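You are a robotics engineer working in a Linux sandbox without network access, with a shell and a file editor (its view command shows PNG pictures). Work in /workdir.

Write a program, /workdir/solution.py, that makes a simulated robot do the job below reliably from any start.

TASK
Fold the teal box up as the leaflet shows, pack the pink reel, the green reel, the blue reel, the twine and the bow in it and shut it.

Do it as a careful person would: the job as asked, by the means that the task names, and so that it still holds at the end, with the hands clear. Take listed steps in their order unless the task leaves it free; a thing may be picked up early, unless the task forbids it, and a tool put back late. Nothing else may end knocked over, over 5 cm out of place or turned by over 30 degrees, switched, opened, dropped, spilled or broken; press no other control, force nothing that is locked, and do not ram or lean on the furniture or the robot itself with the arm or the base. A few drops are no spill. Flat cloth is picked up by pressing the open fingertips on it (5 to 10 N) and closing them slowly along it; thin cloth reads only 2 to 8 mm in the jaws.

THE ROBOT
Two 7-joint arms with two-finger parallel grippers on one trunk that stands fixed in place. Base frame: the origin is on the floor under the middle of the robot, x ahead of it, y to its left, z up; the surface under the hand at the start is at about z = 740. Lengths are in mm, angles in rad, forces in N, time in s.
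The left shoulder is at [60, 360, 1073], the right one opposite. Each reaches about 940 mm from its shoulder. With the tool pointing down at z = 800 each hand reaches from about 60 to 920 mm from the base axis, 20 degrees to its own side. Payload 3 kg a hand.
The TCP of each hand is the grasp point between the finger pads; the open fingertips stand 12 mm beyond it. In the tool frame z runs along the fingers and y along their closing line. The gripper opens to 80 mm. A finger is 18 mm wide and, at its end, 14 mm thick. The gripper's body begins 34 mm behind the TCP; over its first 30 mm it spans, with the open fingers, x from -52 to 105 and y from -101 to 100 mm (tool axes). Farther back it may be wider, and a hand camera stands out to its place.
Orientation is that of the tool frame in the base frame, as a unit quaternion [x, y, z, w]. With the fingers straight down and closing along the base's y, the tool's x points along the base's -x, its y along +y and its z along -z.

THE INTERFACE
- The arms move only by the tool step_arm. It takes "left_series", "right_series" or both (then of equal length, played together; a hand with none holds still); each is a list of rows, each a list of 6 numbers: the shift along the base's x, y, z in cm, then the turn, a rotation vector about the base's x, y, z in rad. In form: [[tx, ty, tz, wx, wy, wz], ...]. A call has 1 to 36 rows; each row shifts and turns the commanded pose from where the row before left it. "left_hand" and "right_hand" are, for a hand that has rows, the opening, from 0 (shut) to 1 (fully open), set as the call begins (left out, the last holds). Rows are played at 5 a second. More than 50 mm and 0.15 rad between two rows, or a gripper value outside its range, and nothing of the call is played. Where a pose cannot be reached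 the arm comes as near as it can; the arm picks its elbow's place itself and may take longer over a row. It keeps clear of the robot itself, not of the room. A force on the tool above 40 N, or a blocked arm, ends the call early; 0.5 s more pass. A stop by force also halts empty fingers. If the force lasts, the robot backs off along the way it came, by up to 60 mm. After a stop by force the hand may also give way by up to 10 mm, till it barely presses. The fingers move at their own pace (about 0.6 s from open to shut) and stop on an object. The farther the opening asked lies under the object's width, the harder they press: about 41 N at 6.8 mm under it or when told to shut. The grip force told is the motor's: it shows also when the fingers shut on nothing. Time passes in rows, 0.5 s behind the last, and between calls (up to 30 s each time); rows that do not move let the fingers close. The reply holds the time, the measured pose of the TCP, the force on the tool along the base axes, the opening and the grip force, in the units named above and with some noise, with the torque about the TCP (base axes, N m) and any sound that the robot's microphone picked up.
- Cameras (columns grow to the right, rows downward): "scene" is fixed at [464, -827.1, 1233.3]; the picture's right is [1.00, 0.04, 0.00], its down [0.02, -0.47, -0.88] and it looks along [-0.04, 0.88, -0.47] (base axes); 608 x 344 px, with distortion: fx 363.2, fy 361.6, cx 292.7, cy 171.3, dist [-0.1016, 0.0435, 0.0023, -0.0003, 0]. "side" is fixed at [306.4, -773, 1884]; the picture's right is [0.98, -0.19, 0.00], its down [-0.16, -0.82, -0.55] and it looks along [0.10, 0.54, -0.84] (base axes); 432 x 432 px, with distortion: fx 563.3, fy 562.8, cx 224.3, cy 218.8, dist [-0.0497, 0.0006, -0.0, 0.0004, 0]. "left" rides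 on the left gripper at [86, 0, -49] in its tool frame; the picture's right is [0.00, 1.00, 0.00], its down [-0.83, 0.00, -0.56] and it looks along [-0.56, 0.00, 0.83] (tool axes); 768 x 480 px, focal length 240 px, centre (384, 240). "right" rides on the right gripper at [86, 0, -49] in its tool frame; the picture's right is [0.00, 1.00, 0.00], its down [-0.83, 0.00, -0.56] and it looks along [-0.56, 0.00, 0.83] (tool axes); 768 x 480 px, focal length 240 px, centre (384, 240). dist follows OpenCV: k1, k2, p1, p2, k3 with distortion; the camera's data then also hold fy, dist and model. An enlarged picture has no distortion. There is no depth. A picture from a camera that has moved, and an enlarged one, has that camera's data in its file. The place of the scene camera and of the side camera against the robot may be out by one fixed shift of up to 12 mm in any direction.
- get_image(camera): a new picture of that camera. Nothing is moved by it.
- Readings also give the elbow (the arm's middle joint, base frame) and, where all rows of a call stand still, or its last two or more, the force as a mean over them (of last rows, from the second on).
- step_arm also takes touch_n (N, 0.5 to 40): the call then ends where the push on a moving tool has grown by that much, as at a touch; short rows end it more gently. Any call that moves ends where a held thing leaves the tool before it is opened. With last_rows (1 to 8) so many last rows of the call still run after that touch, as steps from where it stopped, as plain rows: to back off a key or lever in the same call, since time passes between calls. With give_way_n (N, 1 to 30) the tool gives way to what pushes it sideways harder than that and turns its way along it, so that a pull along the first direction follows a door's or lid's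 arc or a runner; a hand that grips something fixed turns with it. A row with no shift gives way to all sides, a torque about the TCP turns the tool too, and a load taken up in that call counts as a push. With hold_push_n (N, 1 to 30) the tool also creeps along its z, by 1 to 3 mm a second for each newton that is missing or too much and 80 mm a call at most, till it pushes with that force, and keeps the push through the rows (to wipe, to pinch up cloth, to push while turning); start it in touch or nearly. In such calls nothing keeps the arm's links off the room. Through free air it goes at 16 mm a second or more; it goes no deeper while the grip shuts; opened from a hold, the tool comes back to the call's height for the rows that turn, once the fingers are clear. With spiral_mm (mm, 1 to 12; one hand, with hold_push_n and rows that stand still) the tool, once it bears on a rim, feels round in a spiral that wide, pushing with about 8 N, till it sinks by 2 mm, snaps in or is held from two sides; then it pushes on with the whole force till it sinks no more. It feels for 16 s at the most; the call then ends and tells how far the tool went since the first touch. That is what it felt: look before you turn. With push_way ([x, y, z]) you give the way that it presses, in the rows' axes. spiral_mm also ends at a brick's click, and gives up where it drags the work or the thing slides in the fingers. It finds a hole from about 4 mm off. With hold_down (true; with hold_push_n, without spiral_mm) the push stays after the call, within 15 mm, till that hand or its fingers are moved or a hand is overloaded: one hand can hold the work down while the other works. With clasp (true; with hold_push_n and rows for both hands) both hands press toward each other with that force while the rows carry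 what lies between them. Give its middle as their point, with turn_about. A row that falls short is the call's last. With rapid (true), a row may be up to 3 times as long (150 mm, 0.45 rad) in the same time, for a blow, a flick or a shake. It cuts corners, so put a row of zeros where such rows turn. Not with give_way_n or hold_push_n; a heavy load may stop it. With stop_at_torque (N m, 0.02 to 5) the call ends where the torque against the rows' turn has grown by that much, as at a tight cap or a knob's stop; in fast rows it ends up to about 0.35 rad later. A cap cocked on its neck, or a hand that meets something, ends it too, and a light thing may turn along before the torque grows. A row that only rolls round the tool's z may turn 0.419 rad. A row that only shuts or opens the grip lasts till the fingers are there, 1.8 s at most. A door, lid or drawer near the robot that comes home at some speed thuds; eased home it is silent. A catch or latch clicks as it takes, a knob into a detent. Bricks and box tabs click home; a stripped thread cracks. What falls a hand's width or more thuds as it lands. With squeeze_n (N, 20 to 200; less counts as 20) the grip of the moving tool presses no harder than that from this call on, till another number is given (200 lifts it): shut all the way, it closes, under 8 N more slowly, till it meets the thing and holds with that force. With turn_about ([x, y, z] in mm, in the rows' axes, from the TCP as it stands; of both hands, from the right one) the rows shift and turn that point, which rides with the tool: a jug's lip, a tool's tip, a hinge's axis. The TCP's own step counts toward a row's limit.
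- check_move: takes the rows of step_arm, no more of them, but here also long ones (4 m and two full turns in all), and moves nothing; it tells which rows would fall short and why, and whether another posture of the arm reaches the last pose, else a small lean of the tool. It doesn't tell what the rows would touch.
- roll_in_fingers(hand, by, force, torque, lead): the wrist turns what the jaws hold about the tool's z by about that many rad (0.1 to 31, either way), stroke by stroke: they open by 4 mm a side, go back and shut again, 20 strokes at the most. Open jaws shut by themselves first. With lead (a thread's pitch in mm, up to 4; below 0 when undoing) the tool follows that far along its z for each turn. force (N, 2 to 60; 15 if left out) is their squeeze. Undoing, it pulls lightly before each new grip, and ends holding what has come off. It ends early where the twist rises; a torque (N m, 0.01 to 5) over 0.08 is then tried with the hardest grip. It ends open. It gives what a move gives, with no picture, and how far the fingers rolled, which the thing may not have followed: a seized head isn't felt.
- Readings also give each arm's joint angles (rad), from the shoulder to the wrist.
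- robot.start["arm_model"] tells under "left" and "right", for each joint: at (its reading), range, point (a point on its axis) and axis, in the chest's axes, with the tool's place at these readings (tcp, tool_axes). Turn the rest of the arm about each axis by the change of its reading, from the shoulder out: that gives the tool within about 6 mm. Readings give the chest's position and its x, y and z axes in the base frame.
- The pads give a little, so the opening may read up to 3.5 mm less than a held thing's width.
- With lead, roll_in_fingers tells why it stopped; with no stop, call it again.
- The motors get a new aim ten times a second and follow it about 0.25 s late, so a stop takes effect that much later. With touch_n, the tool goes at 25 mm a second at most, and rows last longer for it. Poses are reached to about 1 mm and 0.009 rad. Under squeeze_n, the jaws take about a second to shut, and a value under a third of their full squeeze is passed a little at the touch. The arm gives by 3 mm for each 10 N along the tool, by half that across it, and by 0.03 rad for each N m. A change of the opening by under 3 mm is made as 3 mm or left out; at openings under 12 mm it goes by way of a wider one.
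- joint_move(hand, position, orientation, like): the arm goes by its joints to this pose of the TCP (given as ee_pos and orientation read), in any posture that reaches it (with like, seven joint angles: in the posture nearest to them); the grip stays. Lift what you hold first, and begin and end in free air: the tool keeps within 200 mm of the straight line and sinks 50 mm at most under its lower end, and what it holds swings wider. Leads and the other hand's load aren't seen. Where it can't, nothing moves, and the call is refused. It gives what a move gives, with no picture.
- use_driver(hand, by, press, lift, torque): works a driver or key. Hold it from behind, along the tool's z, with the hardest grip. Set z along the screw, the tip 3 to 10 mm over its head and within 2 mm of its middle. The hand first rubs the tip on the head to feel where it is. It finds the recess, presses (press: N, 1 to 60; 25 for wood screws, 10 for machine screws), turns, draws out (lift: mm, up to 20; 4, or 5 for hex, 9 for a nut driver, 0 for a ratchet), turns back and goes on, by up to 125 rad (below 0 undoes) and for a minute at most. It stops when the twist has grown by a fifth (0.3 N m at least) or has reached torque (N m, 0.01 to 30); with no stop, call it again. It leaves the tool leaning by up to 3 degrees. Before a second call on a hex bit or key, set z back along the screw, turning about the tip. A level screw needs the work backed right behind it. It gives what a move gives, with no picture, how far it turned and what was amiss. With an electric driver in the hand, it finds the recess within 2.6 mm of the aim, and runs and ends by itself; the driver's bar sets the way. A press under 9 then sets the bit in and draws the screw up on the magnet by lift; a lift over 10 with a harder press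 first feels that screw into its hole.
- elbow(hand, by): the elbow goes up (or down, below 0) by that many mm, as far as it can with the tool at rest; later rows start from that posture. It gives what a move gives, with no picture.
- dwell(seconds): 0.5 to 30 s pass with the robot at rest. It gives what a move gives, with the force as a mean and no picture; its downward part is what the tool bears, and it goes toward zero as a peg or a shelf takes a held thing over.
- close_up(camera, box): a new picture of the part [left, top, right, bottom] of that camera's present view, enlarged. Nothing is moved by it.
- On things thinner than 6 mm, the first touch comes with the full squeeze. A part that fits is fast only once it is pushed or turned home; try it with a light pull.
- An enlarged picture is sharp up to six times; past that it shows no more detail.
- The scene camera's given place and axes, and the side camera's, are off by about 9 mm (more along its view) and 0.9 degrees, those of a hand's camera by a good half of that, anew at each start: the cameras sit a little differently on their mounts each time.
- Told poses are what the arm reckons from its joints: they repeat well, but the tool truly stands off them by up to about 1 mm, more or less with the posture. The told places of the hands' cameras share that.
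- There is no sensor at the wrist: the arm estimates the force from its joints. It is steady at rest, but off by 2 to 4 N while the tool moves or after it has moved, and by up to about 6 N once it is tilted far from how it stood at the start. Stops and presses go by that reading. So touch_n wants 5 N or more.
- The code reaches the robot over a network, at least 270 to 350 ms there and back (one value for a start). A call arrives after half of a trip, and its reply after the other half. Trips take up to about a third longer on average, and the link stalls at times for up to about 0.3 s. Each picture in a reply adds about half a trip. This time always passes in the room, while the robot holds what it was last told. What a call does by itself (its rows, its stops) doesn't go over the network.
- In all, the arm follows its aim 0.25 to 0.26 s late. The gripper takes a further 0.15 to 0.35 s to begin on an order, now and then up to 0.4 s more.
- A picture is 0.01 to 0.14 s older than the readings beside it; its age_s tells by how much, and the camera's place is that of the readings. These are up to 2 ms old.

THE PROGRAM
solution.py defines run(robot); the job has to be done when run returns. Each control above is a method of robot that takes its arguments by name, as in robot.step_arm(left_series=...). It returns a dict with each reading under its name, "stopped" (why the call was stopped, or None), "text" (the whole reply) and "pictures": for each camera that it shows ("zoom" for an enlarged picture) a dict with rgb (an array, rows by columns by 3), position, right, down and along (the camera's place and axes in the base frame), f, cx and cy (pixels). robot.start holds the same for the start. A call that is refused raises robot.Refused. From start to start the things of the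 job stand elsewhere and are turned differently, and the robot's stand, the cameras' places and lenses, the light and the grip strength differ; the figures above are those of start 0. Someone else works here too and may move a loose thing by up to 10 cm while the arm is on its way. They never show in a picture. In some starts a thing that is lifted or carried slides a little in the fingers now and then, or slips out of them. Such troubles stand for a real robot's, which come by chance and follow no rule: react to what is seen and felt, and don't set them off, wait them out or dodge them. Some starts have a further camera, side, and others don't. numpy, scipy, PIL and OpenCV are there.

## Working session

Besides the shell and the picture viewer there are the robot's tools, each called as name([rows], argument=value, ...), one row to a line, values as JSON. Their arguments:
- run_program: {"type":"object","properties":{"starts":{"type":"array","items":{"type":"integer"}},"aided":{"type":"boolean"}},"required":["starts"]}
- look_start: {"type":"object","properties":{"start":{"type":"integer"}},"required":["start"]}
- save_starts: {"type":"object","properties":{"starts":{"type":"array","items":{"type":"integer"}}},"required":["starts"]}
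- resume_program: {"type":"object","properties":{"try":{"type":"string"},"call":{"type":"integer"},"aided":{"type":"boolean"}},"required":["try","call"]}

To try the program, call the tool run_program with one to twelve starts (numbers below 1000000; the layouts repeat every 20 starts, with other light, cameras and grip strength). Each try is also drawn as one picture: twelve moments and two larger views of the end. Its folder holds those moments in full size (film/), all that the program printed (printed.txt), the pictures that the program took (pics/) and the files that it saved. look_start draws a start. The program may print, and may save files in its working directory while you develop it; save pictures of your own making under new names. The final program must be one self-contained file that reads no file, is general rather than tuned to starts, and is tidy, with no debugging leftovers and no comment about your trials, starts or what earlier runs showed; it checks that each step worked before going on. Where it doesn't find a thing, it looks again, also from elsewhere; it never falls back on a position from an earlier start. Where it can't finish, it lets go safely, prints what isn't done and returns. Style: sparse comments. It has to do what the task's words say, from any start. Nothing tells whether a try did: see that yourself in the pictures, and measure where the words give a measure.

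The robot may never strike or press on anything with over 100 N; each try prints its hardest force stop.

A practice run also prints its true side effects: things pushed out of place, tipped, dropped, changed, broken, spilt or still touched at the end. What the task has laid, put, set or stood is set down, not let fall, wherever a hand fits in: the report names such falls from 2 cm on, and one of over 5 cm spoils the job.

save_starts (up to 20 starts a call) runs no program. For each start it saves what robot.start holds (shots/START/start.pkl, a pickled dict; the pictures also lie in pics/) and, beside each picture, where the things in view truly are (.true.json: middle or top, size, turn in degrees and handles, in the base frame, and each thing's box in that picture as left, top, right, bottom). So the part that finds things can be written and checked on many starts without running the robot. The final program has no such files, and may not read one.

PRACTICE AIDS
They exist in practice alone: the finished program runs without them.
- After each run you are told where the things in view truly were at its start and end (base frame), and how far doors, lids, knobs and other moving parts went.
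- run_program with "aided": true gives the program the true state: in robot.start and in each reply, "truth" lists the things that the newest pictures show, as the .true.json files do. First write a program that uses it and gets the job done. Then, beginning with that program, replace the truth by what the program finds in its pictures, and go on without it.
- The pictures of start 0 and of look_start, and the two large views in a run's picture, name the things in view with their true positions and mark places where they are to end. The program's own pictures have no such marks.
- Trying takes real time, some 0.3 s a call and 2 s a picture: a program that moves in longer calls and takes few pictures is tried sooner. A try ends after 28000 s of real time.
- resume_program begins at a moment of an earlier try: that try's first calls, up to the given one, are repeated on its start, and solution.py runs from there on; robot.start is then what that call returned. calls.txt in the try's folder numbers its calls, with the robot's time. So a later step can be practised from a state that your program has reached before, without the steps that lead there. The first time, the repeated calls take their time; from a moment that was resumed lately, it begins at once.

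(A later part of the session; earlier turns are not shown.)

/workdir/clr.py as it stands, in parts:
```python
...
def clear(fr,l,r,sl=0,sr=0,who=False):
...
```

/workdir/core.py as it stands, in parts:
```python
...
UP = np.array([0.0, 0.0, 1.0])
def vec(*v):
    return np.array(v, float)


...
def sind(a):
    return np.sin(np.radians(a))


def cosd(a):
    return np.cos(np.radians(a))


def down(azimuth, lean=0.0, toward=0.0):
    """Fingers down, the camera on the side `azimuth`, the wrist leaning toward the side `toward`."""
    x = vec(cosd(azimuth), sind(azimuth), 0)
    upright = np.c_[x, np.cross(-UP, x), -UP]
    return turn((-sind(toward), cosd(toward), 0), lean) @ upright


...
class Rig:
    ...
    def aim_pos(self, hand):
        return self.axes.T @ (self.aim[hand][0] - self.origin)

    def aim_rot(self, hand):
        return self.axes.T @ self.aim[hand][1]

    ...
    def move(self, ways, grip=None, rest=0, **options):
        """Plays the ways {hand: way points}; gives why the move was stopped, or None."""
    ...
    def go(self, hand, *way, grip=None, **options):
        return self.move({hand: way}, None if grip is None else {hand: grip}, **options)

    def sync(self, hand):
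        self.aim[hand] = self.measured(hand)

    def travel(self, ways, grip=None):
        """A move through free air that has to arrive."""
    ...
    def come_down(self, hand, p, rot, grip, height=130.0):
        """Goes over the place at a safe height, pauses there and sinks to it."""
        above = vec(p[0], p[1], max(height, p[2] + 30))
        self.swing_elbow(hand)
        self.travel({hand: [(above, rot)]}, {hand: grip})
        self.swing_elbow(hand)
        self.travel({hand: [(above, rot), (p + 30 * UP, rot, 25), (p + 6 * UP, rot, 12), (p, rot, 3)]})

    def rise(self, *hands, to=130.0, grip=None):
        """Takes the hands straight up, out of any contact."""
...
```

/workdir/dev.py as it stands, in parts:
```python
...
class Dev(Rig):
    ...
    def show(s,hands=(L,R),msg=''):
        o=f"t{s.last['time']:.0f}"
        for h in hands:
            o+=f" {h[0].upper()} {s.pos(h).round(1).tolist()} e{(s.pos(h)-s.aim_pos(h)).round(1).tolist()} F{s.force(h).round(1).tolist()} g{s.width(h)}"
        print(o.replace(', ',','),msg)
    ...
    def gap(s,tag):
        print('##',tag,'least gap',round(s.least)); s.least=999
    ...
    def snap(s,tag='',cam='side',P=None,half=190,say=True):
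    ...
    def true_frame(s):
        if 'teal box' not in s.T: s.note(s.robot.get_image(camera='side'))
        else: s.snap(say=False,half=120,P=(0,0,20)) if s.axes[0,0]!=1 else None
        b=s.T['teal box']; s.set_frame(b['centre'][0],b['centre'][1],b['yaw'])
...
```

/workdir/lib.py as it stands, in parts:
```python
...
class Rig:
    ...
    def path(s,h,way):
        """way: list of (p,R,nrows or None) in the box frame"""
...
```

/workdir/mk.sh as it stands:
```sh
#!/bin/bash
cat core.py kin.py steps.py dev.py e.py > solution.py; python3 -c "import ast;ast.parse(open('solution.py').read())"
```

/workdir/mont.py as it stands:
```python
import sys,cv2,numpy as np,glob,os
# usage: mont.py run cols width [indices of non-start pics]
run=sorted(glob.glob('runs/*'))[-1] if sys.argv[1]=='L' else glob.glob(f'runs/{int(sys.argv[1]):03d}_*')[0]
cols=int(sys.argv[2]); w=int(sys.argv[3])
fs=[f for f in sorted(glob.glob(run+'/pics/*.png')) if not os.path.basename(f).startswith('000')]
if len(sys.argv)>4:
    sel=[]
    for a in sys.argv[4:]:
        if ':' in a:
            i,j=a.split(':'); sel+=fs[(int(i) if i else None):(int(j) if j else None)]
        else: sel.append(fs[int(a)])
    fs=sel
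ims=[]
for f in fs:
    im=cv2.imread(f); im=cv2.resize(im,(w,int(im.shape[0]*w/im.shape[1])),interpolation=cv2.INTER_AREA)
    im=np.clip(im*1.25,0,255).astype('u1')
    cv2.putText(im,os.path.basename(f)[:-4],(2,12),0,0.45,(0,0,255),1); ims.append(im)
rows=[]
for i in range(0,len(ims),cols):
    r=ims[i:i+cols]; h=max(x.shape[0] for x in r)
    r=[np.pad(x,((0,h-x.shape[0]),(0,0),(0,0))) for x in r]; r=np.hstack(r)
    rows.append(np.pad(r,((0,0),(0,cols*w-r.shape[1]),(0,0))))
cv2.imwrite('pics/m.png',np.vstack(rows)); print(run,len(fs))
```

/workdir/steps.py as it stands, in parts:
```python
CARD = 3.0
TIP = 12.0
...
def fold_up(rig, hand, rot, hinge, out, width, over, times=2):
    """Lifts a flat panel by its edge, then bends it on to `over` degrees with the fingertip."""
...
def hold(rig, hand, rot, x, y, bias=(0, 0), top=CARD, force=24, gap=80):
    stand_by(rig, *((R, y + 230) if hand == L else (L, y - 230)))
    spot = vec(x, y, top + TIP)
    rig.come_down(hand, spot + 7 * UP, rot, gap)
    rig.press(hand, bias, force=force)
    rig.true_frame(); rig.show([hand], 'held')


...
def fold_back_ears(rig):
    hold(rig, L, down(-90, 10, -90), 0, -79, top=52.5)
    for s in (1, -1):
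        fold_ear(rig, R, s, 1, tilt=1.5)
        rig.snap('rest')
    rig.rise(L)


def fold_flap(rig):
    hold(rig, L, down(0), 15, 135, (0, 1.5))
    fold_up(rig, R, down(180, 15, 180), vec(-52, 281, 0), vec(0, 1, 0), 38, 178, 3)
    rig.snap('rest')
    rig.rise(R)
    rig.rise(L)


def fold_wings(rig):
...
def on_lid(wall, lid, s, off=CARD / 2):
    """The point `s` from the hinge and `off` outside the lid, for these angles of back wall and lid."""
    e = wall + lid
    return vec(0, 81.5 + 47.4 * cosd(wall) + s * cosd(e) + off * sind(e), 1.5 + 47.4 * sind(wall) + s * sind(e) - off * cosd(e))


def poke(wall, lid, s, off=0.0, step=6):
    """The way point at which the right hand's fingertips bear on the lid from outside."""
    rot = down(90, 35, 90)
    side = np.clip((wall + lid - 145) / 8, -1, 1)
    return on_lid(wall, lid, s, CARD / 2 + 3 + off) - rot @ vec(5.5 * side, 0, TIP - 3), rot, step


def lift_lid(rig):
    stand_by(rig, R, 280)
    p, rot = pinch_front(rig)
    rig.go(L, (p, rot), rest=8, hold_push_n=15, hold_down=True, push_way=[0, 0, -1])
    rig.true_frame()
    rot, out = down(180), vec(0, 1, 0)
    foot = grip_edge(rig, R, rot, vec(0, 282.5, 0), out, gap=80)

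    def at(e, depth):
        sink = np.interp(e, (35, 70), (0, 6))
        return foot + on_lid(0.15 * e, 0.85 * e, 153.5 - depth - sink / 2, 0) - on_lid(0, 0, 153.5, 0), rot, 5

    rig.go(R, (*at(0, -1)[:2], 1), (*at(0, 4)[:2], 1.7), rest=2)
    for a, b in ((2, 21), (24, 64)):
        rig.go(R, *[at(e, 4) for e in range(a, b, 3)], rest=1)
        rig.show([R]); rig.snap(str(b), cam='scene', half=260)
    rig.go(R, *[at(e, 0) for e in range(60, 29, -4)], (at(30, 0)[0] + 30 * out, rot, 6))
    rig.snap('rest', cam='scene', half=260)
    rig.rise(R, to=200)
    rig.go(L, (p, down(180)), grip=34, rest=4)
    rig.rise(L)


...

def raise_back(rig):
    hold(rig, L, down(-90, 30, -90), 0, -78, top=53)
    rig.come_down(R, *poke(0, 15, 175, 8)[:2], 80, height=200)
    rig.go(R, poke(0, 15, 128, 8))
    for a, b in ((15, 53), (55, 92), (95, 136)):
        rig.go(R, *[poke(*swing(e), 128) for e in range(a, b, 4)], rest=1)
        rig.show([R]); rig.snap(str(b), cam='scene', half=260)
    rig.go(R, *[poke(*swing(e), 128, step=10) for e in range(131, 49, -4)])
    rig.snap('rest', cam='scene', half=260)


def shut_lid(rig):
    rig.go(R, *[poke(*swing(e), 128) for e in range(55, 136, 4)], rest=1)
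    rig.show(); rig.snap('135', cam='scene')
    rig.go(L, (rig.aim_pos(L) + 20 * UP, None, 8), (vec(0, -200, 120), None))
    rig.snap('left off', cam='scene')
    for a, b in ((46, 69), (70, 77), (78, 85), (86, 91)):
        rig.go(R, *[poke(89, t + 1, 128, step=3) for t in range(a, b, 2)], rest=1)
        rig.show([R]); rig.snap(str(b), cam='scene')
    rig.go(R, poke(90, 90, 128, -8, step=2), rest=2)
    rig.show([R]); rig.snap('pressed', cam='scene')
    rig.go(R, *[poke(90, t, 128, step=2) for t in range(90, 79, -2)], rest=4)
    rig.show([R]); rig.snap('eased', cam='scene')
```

View /workdir/pics/m.png

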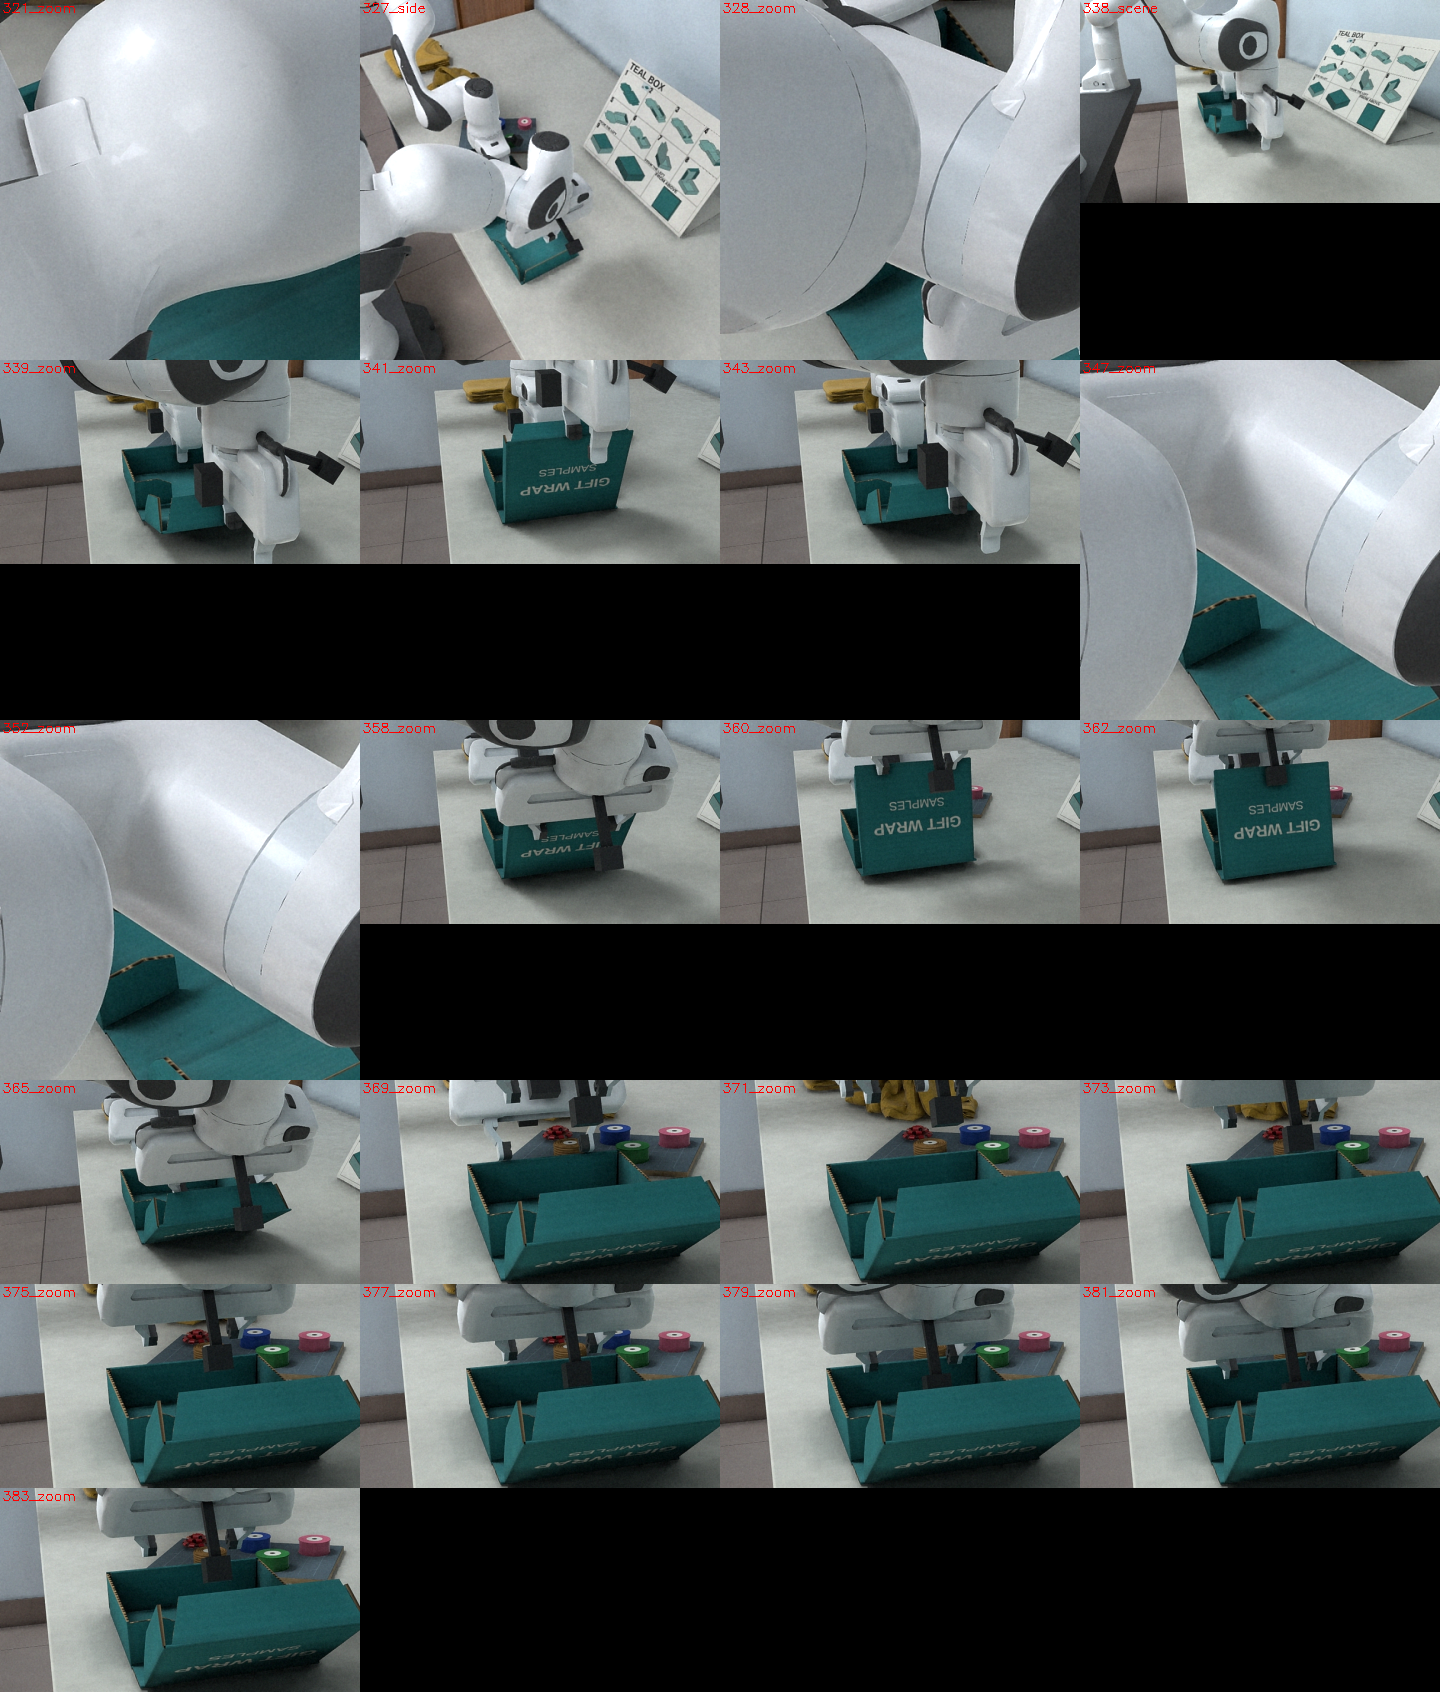

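```bash
cd /workdir
cat clr.py; cat runs/049_start2/printed.txt | tail -22 | cut -c1-200
cat > /tmp/c.py <<'E'
import sys; sys.path.insert(0,'/workdir')
from clr import *
for Ll in (30,40,45):
  for th,k in ((60,.5),(70,.5),(80,.45),(90,.4),(90,.3)):
    lean=9+k*th
    hinge=vec(0,81.5+198*cosd(th),1.5+198*sind(th))
    p=hinge+26.5*vec(0,-sind(lean),cosd(lean))
    try: print(Ll,th,lean,clear((510,-110,180),(vec(0,-78,65),down(-90,Ll,-90)),(p,down(180,lean,-90)),35,35))
    except Exception as e: print(Ll,th,'ERR',e)
E
python3 /tmp/c.py
```

```text
import pickle
exec(open('core.py').read()); exec(open('kin.py').read())
np.set_printoptions(precision=2,suppress=True,linewidth=170)
st=pickle.load(open('shots/2/start.pkl','rb')); A={h:Arm(st,h) for h in (L,R)}
def ik(h,fr,p,rot,sw):
    ax=turn(UP,fr[2]); P=vec(fr[0],fr[1],TABLE)+ax@vec(*p); Rm=ax@rot
    s=A[h].inward; b=np.arctan2(s*P[1]+360,P[0]-60)
    best=None
    for q7 in (-2.6,-0.8,1.0):
        q=A[h].solve(P,Rm,vec(b-0.4,0.4,0.5,2.0,0,0.7,q7))
        if q is not None: return A[h].swing(q,sw)
def clear(fr,l,r,sl=0,sr=0,who=False):
    ql=ik(L,fr,*l,sl); qr=ik(R,fr,*r,sr)
    if ql is None: return -999
    if qr is None: return -888
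    a,b=A[L].spheres(ql),A[R].spheres(qr)
    d=np.linalg.norm(a[0][:,None]-b[0],axis=2)-a[1][:,None]-b[1]
    if who: return round(d.min()),np.unravel_index(d.argmin(),d.shape)
    return round(d.min())
   56 BOX(-1,1,1 yaw-179 tilt0) fw=90 iw=98 lfe=90 ls=89 lid=-2 fl=99 rfe=90 rs=89 wt=82
t737 L [-15.3,-77.2,33.6] e[-1.3,0.8,-0.4] F[2.4,-1.3,14.8] g9.5 R [-1.4,66.2,194.2] e[-1.4,-1.0,-1.1] F[0.9,1.3,2.2] g79.9 
   100 BOX(-1,1,1 yaw-179 tilt0) fw=90 iw=98 lbe=95 lfe=90 ls=89 rbe=93 rfe=90 rs=89 wt=82
   rest BOX(-1,1,1 yaw-179 tilt0) fw=90 iw=98 lfe=90 ls=89 lid=-2 fl=99 rfe=90 rs=89 wt=82
## raise least gap 20
t764 L [-1.3,-76.9,65.2] e[-1.9,1.6,-0.4] F[-0.8,0.0,23.9] g79.6 held
t779 L [-1.1,-77.4,65.2] e[-1.6,1.1,-0.4] F[-0.3,0.0,24.0] g79.6 R [-0.5,0.1,165.8] e[-0.5,-0.0,-0.2] F[-0.9,0.8,1.7] g79.9 
   130 BOX(0,0,2 yaw-179 tilt0) fw=89 iw=96 lbe=95 lfe=90 ls=89 rbe=93 rfe=90 rs=89 wt=83
   left off BOX(2,-1,1 yaw-179 tilt0) fw=89 iw=96 lbe=95 lfe=90 ls=89 rfe=90 rs=89 wt=83
t789 R [-0.8,-40.4,113.2] e[-0.8,0.3,-0.2] F[-0.1,0.5,0.2] g79.9 
   159 BOX(2,-1,1 yaw-179 tilt0) fw=89 iw=96 lbe=95 lfe=90 ls=89 rfe=90 rs=89 wt=83
t792 R [-1.4,-47.7,94.4] e[-1.4,-0.1,-0.5] F[0.7,-0.3,1.8] g79.9 
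   167 BOX(2,-1,1 yaw-179 tilt0) fw=89 iw=96 lbe=95 lfe=90 ls=89 rbe=93 rfe=90 rs=89 wt=83
t795 R [-1.1,-51.4,75.0] e[-1.1,0.4,-0.6] F[0.4,-0.0,2.0] g79.9 
   175 BOX(2,-1,1 yaw-179 tilt0) fw=89 iw=96 lbe=95 lfe=90 ls=89 rbe=93 rfe=90 rs=89 wt=83
t798 R [-1.1,-53.1,60.6] e[-1.1,0.0,-0.2] F[0.3,0.7,2.1] g79.9 
   181 BOX(2,-1,1 yaw-179 tilt0) fw=89 iw=96 lbe=95 lfe=90 ls=89 rbe=93 rfe=90 rs=89 wt=83
t800 R [-1.3,-52.7,51.7] e[-1.3,0.4,-1.1] F[0.7,0.2,1.7] g79.9 
   pressed BOX(2,-1,1 yaw-179 tilt0) fw=89 iw=96 lbe=95 lfe=90 ls=89 rbe=93 rfe=90 rs=89 wt=83
t805 R [-0.7,-50.4,85.2] e[-0.7,-0.4,-0.1] F[-0.2,-0.7,1.0] g79.9 
   eased BOX(2,-1,1 yaw-179 tilt0) fw=89 iw=96 lbe=95 lfe=90 ls=89 rbe=93 rfe=90 rs=89 wt=83
## shut least gap 50
30 60 39.0 103
30 70 44.0 74
30 80 45.0 52
30 90 45.0 25
30 90 36.0 43
40 60 39.0 82
40 70 44.0 43
40 80 45.0 19
40 90 45.0 1
40 90 36.0 10
45 60 39.0 80
45 70 44.0 40
45 80 45.0 13
45 90 45.0 -10
45 90 36.0 2
```

```bash
cd /workdir && cat > e.py <<'E'
def main(g):
    g.true_frame(); g.only='bw lid fl'.split()
    g.focus=(0,100,80)
    hold(g, L, down(-90, 25, -90), 0, -78, top=53)
    rot=down(180,9,-90); p=vec(0,277,28)
    g.come_down(R,p,rot,30); g.go(R,(p,rot),grip=0,rest=5); g.show()
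    off=rot.T@(p-vec(0,281,1.5))
    def at(th,d=198.0):
        r=down(180,9+0.36*th,-90)
        return vec(0,81.5+d*cosd(th),1.5+d*sind(th))+r@off,r,8
    prev=0
    for th in (20,40,60,75,90):
        g.go(R,*[at(t,199.5-min(t,20)*0.1) for t in range(prev+1,th+1)][2::3],at(th,197.5),rest=1); prev=th
        g.show(); g.snap(str(th),cam='right'); g.snap(cam='scene',half=280,say=False)
    g.go(R,*[at(t,197.5) for t in range(87,41,-3)],rest=1); g.show(); g.snap('back',cam='right')
    g.go(R,at(42,197.5),grip=40,rest=4)
    g.go(R,(g.aim_pos(R)+g.aim_rot(R)@vec(0,0,-70),None,10))
    g.snap('rest',cam='right'); g.snap(cam='scene',half=280)
    g.gap('pinch')
E
./mk.sh
```

```text
(no output)
```

resume_program(try="runs/049_start2", call=263, aided=true)

```text
start 2: the program ran to its end; ended at 735 s after 31 calls; force stops 0; side effects: rb box roll is still touched; picture: runs/055_start2/film.png
truly, at the start (base frame, mm): teal box middle [528.0, -179.0, 741.0], turned 178.0 degrees; pink reel middle [709.0, 117.0, 757.0], turned 62.0 degrees; teal box inside top [528.0, -181.0, 743.0], turned 178.0 degrees; green reel middle [635.0, 66.0, 757.0], turned 62.0 degrees; blue reel middle [635.0, 157.0, 757.0], turned 62.0 degrees; twine middle [561.0, 106.0, 757.0], turned 62.0 degrees; bow middle [561.0, 196.0, 757.0], turned 62.0 degrees; teal box back wall middle [524.0, -284.0, 741.0], turned to -0.0 degrees (shut 90.0, open 0.0); teal box left back ear middle [634.0, -288.0, 741.0], turned to 0.0 degrees (shut 90.0, open 0.0); teal box left side middle [638.0, -183.0, 741.0], turned to 0.0 degrees (shut 90.0, open 0.0); yellow t-shirt middle [601.0, 409.0, 770.0], its own corners (two of the hem, then the upper outer ends) [[571.0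, 397.0, 751.0], [596.0, 392.0, 741.0], [661.0, 324.0, 741.0], [578.0, 510.0, 742.0]], the middle of its top edge [647.0, 427.0, 742.0], 22% lying open; teal box lid middle [521.0, -384.0, 741.0], turned to 0.0 degrees (shut 90.0, open 0.0); gift wrap work board middle [617.0, 121.0, 744.0], turned 62.0 degrees; teal box left lid wing middle [621.0, -391.0, 741.0], turned to 0.0 degrees (shut 90.0, open 0.0); teal box right back ear middle [415.0, -279.0, 741.0], turned to 0.0 degrees (shut 90.0, open 0.0); teal box right side middle [418.0, -175.0, 741.0], turned to 0.0 degrees (shut 90.0, open 0.0)
truly, at the end (base frame, mm): teal box middle [505.0, -105.0, 742.0], turned -179.0 degrees; pink reel middle [709.0, 117.0, 757.0], turned 62.0 degrees; teal box inside top [505.0, -107.0, 743.0], turned -179.0 degrees; green reel middle [635.0, 66.0, 757.0], turned 62.0 degrees; blue reel middle [635.0, 157.0, 757.0], turned 62.0 degrees; bow middle [561.0, 196.0, 757.0], turned 62.0 degrees; teal box wall top middle [504.0, -27.0, 789.0], turned to 81.7 degrees (shut 90.0, open 0.0); teal box inner wall middle [504.0, -31.0, 766.0], turned to 97.3 degrees (shut 90.0, open 0.0); teal box front wall middle [504.0, -23.0, 765.0], turned to 89.5 degrees (shut 90.0, open 0.0); teal box lid flap middle [508.0, -341.0, 878.0], turned to 71.0 degrees (shut 90.0, open 0.0); teal box right side middle [418.0, -106.0, 765.0], turned to 88.8 degrees (shut 90.0, open 0.0); teal box left side middle [592.0, -104.0, 765.0], turned to 88.8 degrees (shut 90.0, open 0.0); teal box lid middle [507.0, -287.0, 813.0], turned to 6.3 degrees (shut 90.0, open 0.0); teal box left lid wing middle [587.0, -278.0, 829.0], turned to 96.3 degrees (shut 90.0, open 0.0); teal box right lid wing middle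 [426.0, -280.0, 829.0], turned to 94.6 degrees (shut 90.0, open 0.0); teal box left back ear middle [566.0, -180.0, 766.0], turned to 95.1 degrees (shut 90.0, open 0.0)
truly, parts that move: teal box back wall turns from 90 (shut) to 0 (open) degrees: -0 at the start, -0 to 75.7 on the way, 31.6 at the end; teal box left back ear turns from 90 (shut) to 0 (open) degrees: 0 at the start, 0 to 95.1 on the way, 95.1 at the end; teal box left side turns from 90 (shut) to 0 (open) degrees: 0 at the start, 0 to 88.8 on the way, 88.8 at the end; teal box lid turns from 90 (shut) to 0 (open) degrees: 0 at the start, 0 to 18.5 on the way, 6.3 at the end; teal box left lid wing turns from 90 (shut) to 0 (open) degrees: 0 at the start, 0 to 96.3 on the way, 96.3 at the end; teal box right back ear turns from 90 (shut) to 0 (open) degrees: 0 at the start, 0 to 93.2 on the way, 93.2 at the end; teal box right side turns from 90 (shut) to 0 (open) degrees: 0 at the start, 0 to 88.8 on the way, 88.8 at the end; teal box right lid wing turns from 90 (shut) to 0 (open) degrees: 94.7 at the start, 94.6 to 94.7 on the way, 94.6 at the end
t688 L [-0.3,-78.3,64.2] e[-1.9,1.6,-0.5] F[1.5,-2.6,24.1] g79.9 held
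t698 L [-0.3,-78.4,64.2] e[-1.9,1.5,-0.5] F[1.1,-2.8,24.5] g79.9 R [-0.5,277.1,27.4] e[-0.5,0.1,-0.6] F[0.3,0.7,3.3] g2.7 
t702 L [-0.4,-78.5,64.4] e[-2.0,1.4,-0.3] F[1.7,-2.0,24.1] g79.9 R [-0.2,260.4,94.5] e[-0.2,0.6,-0.3] F[1.0,5.4,1.3] g2.7 
   20 BOX(0,0,2 yaw-179 tilt0) lid=12 fl=84
t707 L [-0.3,-79.0,64.4] e[-1.9,0.9,-0.3] F[2.8,-2.7,23.9] g79.9 R [-0.2,222.9,152.7] e[-0.2,0.6,-0.4] F[-1.0,2.1,0.4] g2.7 
   40 BOX(-0,-1,2 yaw-179 tilt0) bw=27 lid=17 fl=70
t712 L [-0.3,-79.0,64.4] e[-1.9,0.9,-0.3] F[2.8,-1.9,23.4] g79.9 R [-0.3,167.2,195.3] e[-0.3,0.5,-0.4] F[-0.1,2.5,0.9] g2.7 
   60 BOX(-0,-1,2 yaw-179 tilt0) bw=46 lid=18 fl=57
t716 L [-0.2,-78.8,64.4] e[-1.8,1.1,-0.3] F[2.7,-1.9,23.7] g79.9 R [0.1,117.5,214.0] e[0.1,0.5,-0.1] F[-0.7,1.8,2.9] g2.7 
   75 BOX(-0,-1,2 yaw-179 tilt0) bw=60 lid=18 fl=47
t720 L [-0.2,-78.8,64.4] e[-1.8,1.1,-0.3] F[2.7,-1.5,23.9] g79.9 R [-0.4,63.9,219.2] e[-0.4,-0.0,-0.0] F[-0.3,0.9,5.1] g2.7 
   90 BOX(-0,-1,1 yaw-180 tilt0) bw=76 lid=18 fl=38
t729 L [-0.2,-79.0,64.4] e[-1.8,0.9,-0.3] F[2.8,-2.8,24.0] g79.9 R [-0.1,218.6,158.1] e[-0.1,1.1,-0.1] F[0.4,1.8,4.4] g2.7 
   back BOX(-0,-1,1 yaw-179 tilt0) bw=35 lid=9 fl=71
   rest BOX(-0,-1,2 yaw-179 tilt0) bw=32 lid=6 fl=71
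    BOX(-0,-1,2 yaw-179 tilt0) lid=6 fl=71
## pinch least gap 16
```

```bash
cd /workdir
tail -3 runs/055_start2/calls.txt
cat > e.py <<'E'
def main(g):
    g.true_frame(); g.only='bw lid fl rw lw'.split()
    g.focus=(0,30,80)
    g.travel({R:[(g.aim_pos(R)+vec(0,0,60),None),(vec(0,300,230),down(180)),(vec(0,310,230),down(90))]},{R:80})
    g.come_down(R,*poke(30,0,165,12)[:2],80,height=200)
    def ang(e):
        lid=np.interp(e,(36,100,113,180),(6,20,25,90)); return e-lid,lid
    S=lambda e: np.interp(e,(40,75,180),(130,104,104))
    g.go(R,poke(30,0,130,8))
    for a,b in ((36,73),(76,113),(116,141)):
        g.go(R,*[poke(*ang(e),S(e)) for e in range(a,b,4)],rest=1)
        g.show(); g.snap(str(b),cam='scene',half=240)
    rot=down(-90,35,-90)
    g.move({L:[(g.aim_pos(L)+20*UP,None,8),(vec(0,-140,85),rot)]},{L:30},rest=2); g.sync(L)
    g.go(R,*[poke(*ang(e),S(e),step=4) for e in range(142,163,2)],rest=1)
    g.show(); g.snap('162',cam='scene',half=200); g.snap(cam='left')
    def tuck(y,z): return vec(0,y,z)-rot@vec(-8.5,0,12),rot,3
    g.go(L,tuck(-100,72),tuck(-66,69),rest=2); g.show(); g.snap('tuck',cam='scene',half=200); g.snap(cam='left')
    g.move({L:[(*tuck(-69,62)[:2],1)],R:[poke(*ang(e),S(e),step=4) for e in range(163,171,1)]},rest=2)
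    g.show(); g.snap('in',cam='scene',half=200); g.snap(cam='left')
    g.go(L,tuck(-130,90))
    g.go(R,*[poke(*ang(e),S(e),step=2) for e in range(171,181,1)],rest=2); g.show([R]); g.snap('180',cam='scene',half=200); g.snap(cam='left')
    g.go(R,poke(90,90,104,-8,step=2),rest=2); g.show([R]); g.snap('pressed',cam='left')
    g.go(R,*[poke(90,t,104,step=2) for t in range(90,77,-2)],rest=4); g.show([R]); g.snap('eased',cam='left'); g.snap(cam='scene',half=200)
    g.gap('shut')
E
./mk.sh
```

```text
292 734.1 s step_arm
293 734.4 s get_image
294 735.0 s close_up
```

resume_program(try="runs/055_start2", call=294, aided=true)

```text
start 2: the program ran to its end; ended at 801 s after 31 calls; force stops 0; side effects: rb box lid is still touched; picture: runs/056_start2/film.png
truly, at the start (base frame, mm): teal box middle [528.0, -179.0, 741.0], turned 178.0 degrees; pink reel middle [709.0, 117.0, 757.0], turned 62.0 degrees; teal box inside top [528.0, -181.0, 743.0], turned 178.0 degrees; green reel middle [635.0, 66.0, 757.0], turned 62.0 degrees; blue reel middle [635.0, 157.0, 757.0], turned 62.0 degrees; twine middle [561.0, 106.0, 757.0], turned 62.0 degrees; bow middle [561.0, 196.0, 757.0], turned 62.0 degrees; teal box back wall middle [524.0, -284.0, 741.0], turned to -0.0 degrees (shut 90.0, open 0.0); teal box left back ear middle [634.0, -288.0, 741.0], turned to 0.0 degrees (shut 90.0, open 0.0); teal box left side middle [638.0, -183.0, 741.0], turned to 0.0 degrees (shut 90.0, open 0.0); yellow t-shirt middle [601.0, 409.0, 770.0], its own corners (two of the hem, then the upper outer ends) [[571.0, 397.0, 751.0], [596.0, 392.0, 741.0], [661.0, 324.0, 741.0], [578.0, 510.0, 742.0]], the middle of its top edge [647.0, 427.0, 742.0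], 22% lying open; teal box lid middle [521.0, -384.0, 741.0], turned to 0.0 degrees (shut 90.0, open 0.0); gift wrap work board middle [617.0, 121.0, 744.0], turned 62.0 degrees; teal box left lid wing middle [621.0, -391.0, 741.0], turned to 0.0 degrees (shut 90.0, open 0.0); teal box right back ear middle [415.0, -279.0, 741.0], turned to 0.0 degrees (shut 90.0, open 0.0); teal box right side middle [418.0, -175.0, 741.0], turned to 0.0 degrees (shut 90.0, open 0.0)
truly, at the end (base frame, mm): teal box middle [505.0, -80.0, 741.0], turned -179.0 degrees; pink reel middle [709.0, 117.0, 757.0], turned 62.0 degrees; green reel middle [635.0, 66.0, 757.0], turned 62.0 degrees; blue reel middle [635.0, 157.0, 757.0], turned 62.0 degrees; twine middle [561.0, 106.0, 757.0], turned 62.0 degrees; teal box lid middle [506.0, -91.0, 808.0], turned to 79.1 degrees (shut 90.0, open 0.0); teal box lid flap middle [504.0, -11.0, 810.0], turned to 86.6 degrees (shut 90.0, open 0.0); teal box wall top middle [504.0, -1.0, 789.0], turned to 81.8 degrees (shut 90.0, open 0.0); teal box front wall middle [504.0, 2.0, 765.0], turned to 89.4 degrees (shut 90.0, open 0.0); teal box inner wall middle [504.0, -5.0, 766.0], turned to 97.2 degrees (shut 90.0, open 0.0); teal box right lid wing middle [425.0, -85.0, 792.0], turned to 94.6 degrees (shut 90.0, open 0.0); teal box left lid wing middle [585.0, -81.0, 792.0], turned to 96.2 degrees (shut 90.0, open 0.0); teal box back wall middle [507.0, -163.0, 765.0], turned to 85.8 degrees (shut 90.0, open 0.0); teal box right side middle [419.0, -82.0, 765.0], turned to 89.6 degrees (shut 90.0, open 0.0); teal box left side middle [592.0, -78.0, 765.0], turned to 89.7 degrees (shut 90.0, open 0.0); teal box right back ear middle [447.0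, -160.0, 765.0], turned to 89.3 degrees (shut 90.0, open 0.0)
truly, parts that move: teal box back wall turns from 90 (shut) to 0 (open) degrees: -0 at the start, -0 to 91 on the way, 85.8 at the end; teal box left back ear turns from 90 (shut) to 0 (open) degrees: 0 at the start, 0 to 95.1 on the way, 95.1 at the end; teal box left side turns from 90 (shut) to 0 (open) degrees: 0 at the start, 0 to 89.7 on the way, 89.7 at the end; teal box lid turns from 90 (shut) to 0 (open) degrees: 0 at the start, 0 to 92.5 on the way, 79.1 at the end; teal box left lid wing turns from 90 (shut) to 0 (open) degrees: 0 at the start, 0 to 96.3 on the way, 96.2 at the end; teal box right back ear turns from 90 (shut) to 0 (open) degrees: 0 at the start, 0 to 93.2 on the way, 89.3 at the end; teal box right side turns from 90 (shut) to 0 (open) degrees: 0 at the start, 0 to 89.6 on the way, 89.6 at the end; teal box right lid wing turns from 90 (shut) to 0 (open) degrees: 94.7 at the start, 94.6 to 94.7 on the way, 94.6 at the end
t754 L [-0.3,-78.5,64.1] e[-0.3,-0.4,-0.1] F[2.1,-3.3,23.6] g79.9 R [0.2,153.4,145.7] e[0.2,0.1,0.1] F[-1.0,2.6,-0.3] g79.9 
   73 BOX(0,0,2 yaw-179 tilt1) lw=96 lid=10 fl=72 rw=95
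t760 L [-0.3,-78.6,64.1] e[-0.3,-0.5,-0.1] F[2.1,-3.7,22.7] g79.9 R [0.5,58.9,152.5] e[0.5,0.4,1.3] F[0.7,2.9,0.9] g79.9 
   113 BOX(0,0,3 yaw-179 tilt1) lw=96 lid=20 fl=72 rw=95
t764 L [-0.6,-81.0,64.1] e[-0.7,-2.9,-0.1] F[3.7,-10.3,23.5] g79.9 R [-0.0,20.2,128.3] e[-0.0,6.5,3.7] F[3.8,18.9,9.7] g79.6 
   141 BOX(-1,-1,2 yaw-179 tilt0) bw=91 lw=96 lid=44 fl=62 rw=95
t771 L [1.7,-140.9,73.5] e[0.0,0.3,0.0] F[-0.3,-1.2,2.6] g29.6 R [0.6,-15.4,96.6] e[0.6,-0.5,0.8] F[1.2,1.2,3.1] g79.9 
   162 BOX(-0,-23,1 yaw-179 tilt0) bw=91 lw=96 lid=66 fl=67 rw=95
    BOX(-0,-23,1 yaw-179 tilt0) bw=91 lw=96 lid=66 fl=67 rw=95
t778 L [0.9,-80.1,73.5] e[0.9,-0.3,-0.5] F[0.0,-5.5,0.5] g29.6 R [0.5,-15.4,97.7] e[0.5,-0.5,1.9] F[1.2,0.9,4.7] g79.9 
   tuck BOX(-0,-25,1 yaw-179 tilt0) bw=90 lw=96 lid=66 fl=135 rw=95
    BOX(-0,-25,1 yaw-179 tilt0) bw=90 lw=96 lid=66 fl=135 rw=95
t782 L [0.4,-85.2,65.4] e[0.4,-2.4,-1.6] F[0.1,-6.2,-1.9] g29.6 R [0.4,-17.8,87.1] e[0.4,1.4,5.2] F[2.3,4.6,14.9] g79.9 
   in BOX(-0,-24,1 yaw-179 tilt0) bw=89 lw=96 lid=75 fl=138 rw=95
    BOX(-0,-24,1 yaw-179 tilt0) bw=89 lw=96 lid=75 fl=138 rw=95
t791 R [0.5,-22.3,65.0] e[0.5,-0.5,1.1] F[-0.6,0.7,3.3] g79.9 
   180 BOX(-0,-25,1 yaw-179 tilt0) bw=90 lw=96 lid=90 fl=90 rw=95
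    BOX(-0,-25,1 yaw-179 tilt0) bw=90 lw=96 lid=90 fl=90 rw=95
t794 R [0.9,-22.4,61.4] e[0.9,-0.6,5.5] F[0.9,-0.4,15.8] g79.9 
   pressed BOX(-0,-25,1 yaw-179 tilt0) bw=90 lw=96 lid=92 fl=88 rw=95
t800 R [0.9,-18.7,86.3] e[0.9,-0.1,0.8] F[0.3,-0.0,-0.8] g79.9 
   eased BOX(-0,-25,1 yaw-179 tilt0) bw=86 lw=96 lid=79 fl=87 rw=95
    BOX(-0,-25,1 yaw-179 tilt0) bw=86 lw=96 lid=79 fl=87 rw=95
## shut least gap 31
```

```bash
cd /workdir && python3 mont.py 56 3 480 2:20
```

```text
runs/056_start2 14
```

View /workdir/pics/m.png

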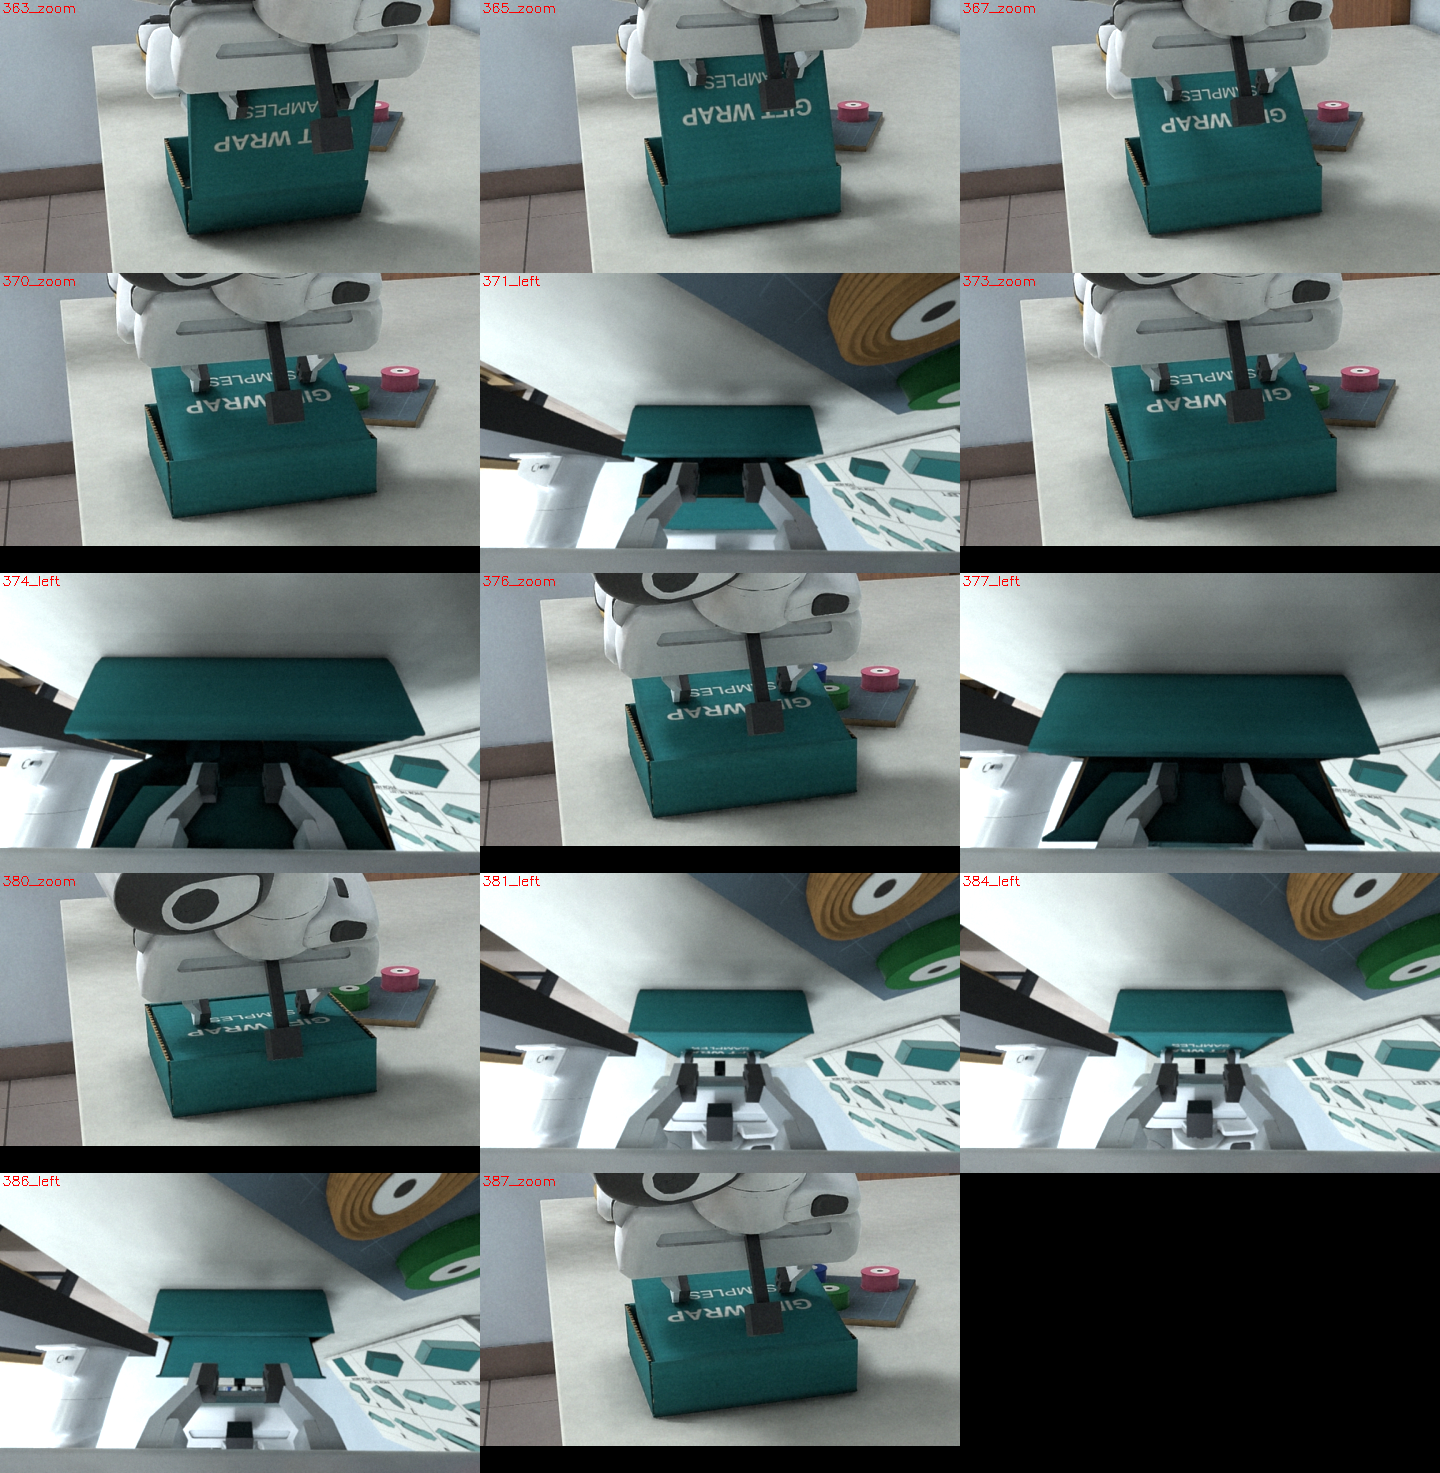

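```bash
cd /workdir
python3 - <<'E'
s=open('steps.py').read()
i=s.index('def lift_lid')
s=s[:i]+'''def raise_back(rig):
    hold(rig, L, down(-90, 25, -90), 0, -78, top=53)

    def at(a, shift=0.0, step=8):
        rot = down(180, np.interp(a, (0, 25, 85), (-20, -5, 39)), -90)
        reach = np.interp(a, (0, 20), (199.5, 197.5))
        return vec(0, 81.5 + reach * cosd(a), 1.5 + reach * sind(a)) + rot @ vec(0, shift, -27), rot, step

    first = at(0, 5)
    rig.come_down(R, first[0] + 3 * UP, first[1], 36)
    rig.snap('round', cam='scene', half=280)
    rig.go(R, at(0, step=1.5), grip=0, rest=4)
    rig.show(); rig.snap('pinched', cam='right')
    rig.go(R, *[at(a) for a in range(4, 86, 3)], rest=1)
    rig.show(); rig.snap('top', cam='right')
    rig.go(R, *[at(a, step=14) for a in range(81, 36, -4)], rest=1)
    rig.go(R, at(37), grip=40, rest=4)
    rig.go(R, (rig.aim_pos(R) + rig.aim_rot(R) @ vec(0, 0, -70), None, 10))
    rig.snap('rest', cam='right')
    rig.rise(L)


def swing(e):
    """The angles of back wall and lid when the lid is pushed round to `e` degrees."""
    lid = np.interp(e, (36, 100, 115, 180), (6, 20, 25, 90))
    return e - lid, lid


def push_lid(e, off=0.0, step=6):
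    return poke(*swing(e), np.interp(e, (40, 70, 90, 115), (130, 104, 100, 66)), off, step)


def shut_lid(rig):
    hold(rig, L, down(-90, 35, -90), 0, -78, top=56)
    rig.travel({R: [(vec(0, 320, 230), down(90))]}, {R: 80})
    rig.come_down(R, *poke(26, 0, 168, 12)[:2], 80, height=200)
    rig.go(R, poke(26, 0, 130, 8))
    for a, b in ((32, 89), (91, 116), (118, 134)):
        rig.go(R, *[push_lid(e) for e in range(a, b, 3)], rest=1)
        rig.show(); rig.snap(str(b), cam='left')
    rot = down(-90, 20, -90)
    rig.move({L: [(rig.aim_pos(L) + 20 * UP, None, 8), (vec(0, -140, 95), rot)]}, {L: 30}, rest=2)
    rig.sync(L)
    rig.snap('left off', cam='left')
    rig.go(R, *[push_lid(e, -2, 4) for e in range(135, 162, 2)], rest=1)
    rig.show(); rig.snap('161', cam='left'); rig.snap(cam='scene', say=False)
    b = rig.T['teal box']
    keep = rig.origin, rig.axes
    shift = rig.axes.T @ (np.array(b['centre']) - rig.origin) * (1, 1, 0)
    e0 = rig.T['teal box lid']['now'] + 90

    def tuck(e, way, r=32.0, off=0.0, step=2.5):
        along = vec(0, cosd(way), sind(way))
        face = vec(0, sind(way), -cosd(way))
        return shift + on_lid(90, e - 90, 152, 0) + r * along + (CARD / 2 + off) * face - rot @ vec(-7.5, 0, TIP - 1), rot, step

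    rig.go(L, tuck(e0, 212, off=16, step=10))
    for a, b in ((206, 231), (234, 251), (254, 265)):
        rig.go(L, *[tuck(e0, w, off=-(w - 206) / 20) for w in range(a, b, 4)], rest=1)
        rig.show(); rig.snap(str(b), cam='left')
    end = tuck(167.5, 263, 25, -3)
    rig.move({L: [(*end[:2], np.linalg.norm(end[0] - rig.aim_pos(L)) / 6.9)], R: [push_lid(e, -2, 9) for e in np.linspace(161, 161 + 167.5 - e0, 8)[1:]]}, rest=2)
    rig.show(); rig.snap('in', cam='left')
    rig.go(L, (rig.aim_pos(L) + vec(0, -20, 2), None, 3), (vec(0, -130, 95), None))
    rig.snap('let go', cam='left')
    rig.go(R, *[push_lid(e, -4, 2) for e in range(168, 181, 2)], rest=2)
    rig.show([R]); rig.snap('180', cam='left')
    rig.go(R, push_lid(180, -9, 2), rest=2)
    rig.show([R]); rig.snap('pressed', cam='left')
    rig.go(R, *[push_lid(e, step=2) for e in range(180, 159, -4)], rest=4)
    rig.show([R]); rig.snap('eased', cam='left'); rig.snap(cam='scene')
'''
s=s.replace("vec(0, 1, 0), 38, 178, 3)","vec(0, 1, 0), 38, 100, 1)")
s=s.replace("""    for s in (1, -1):
        fold_up(rig, R, down(90), vec(82.6""","""    for s in (1, -1):
        rig.true_frame()
        fold_up(rig, R, down(90), vec(82.6""")
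open('steps.py','w').write(s)
E
cat > e.py <<'E'
def main(g):
    g.true_frame(); g.only='bw lid fl rw lw'.split()
    g.focus=(0,200,20)
    fold_flap(g); g.true_frame(); g.gap('flap')
    fold_wings(g); g.true_frame(); g.gap('wings')
    g.focus=(0,100,80)
    raise_back(g); g.true_frame(); g.gap('back'); g.only='bw lid fl'.split()
    g.focus=(0,0,50)
    shut_lid(g); g.gap('shut')
E
./mk.sh
```

```text
(no output)
```

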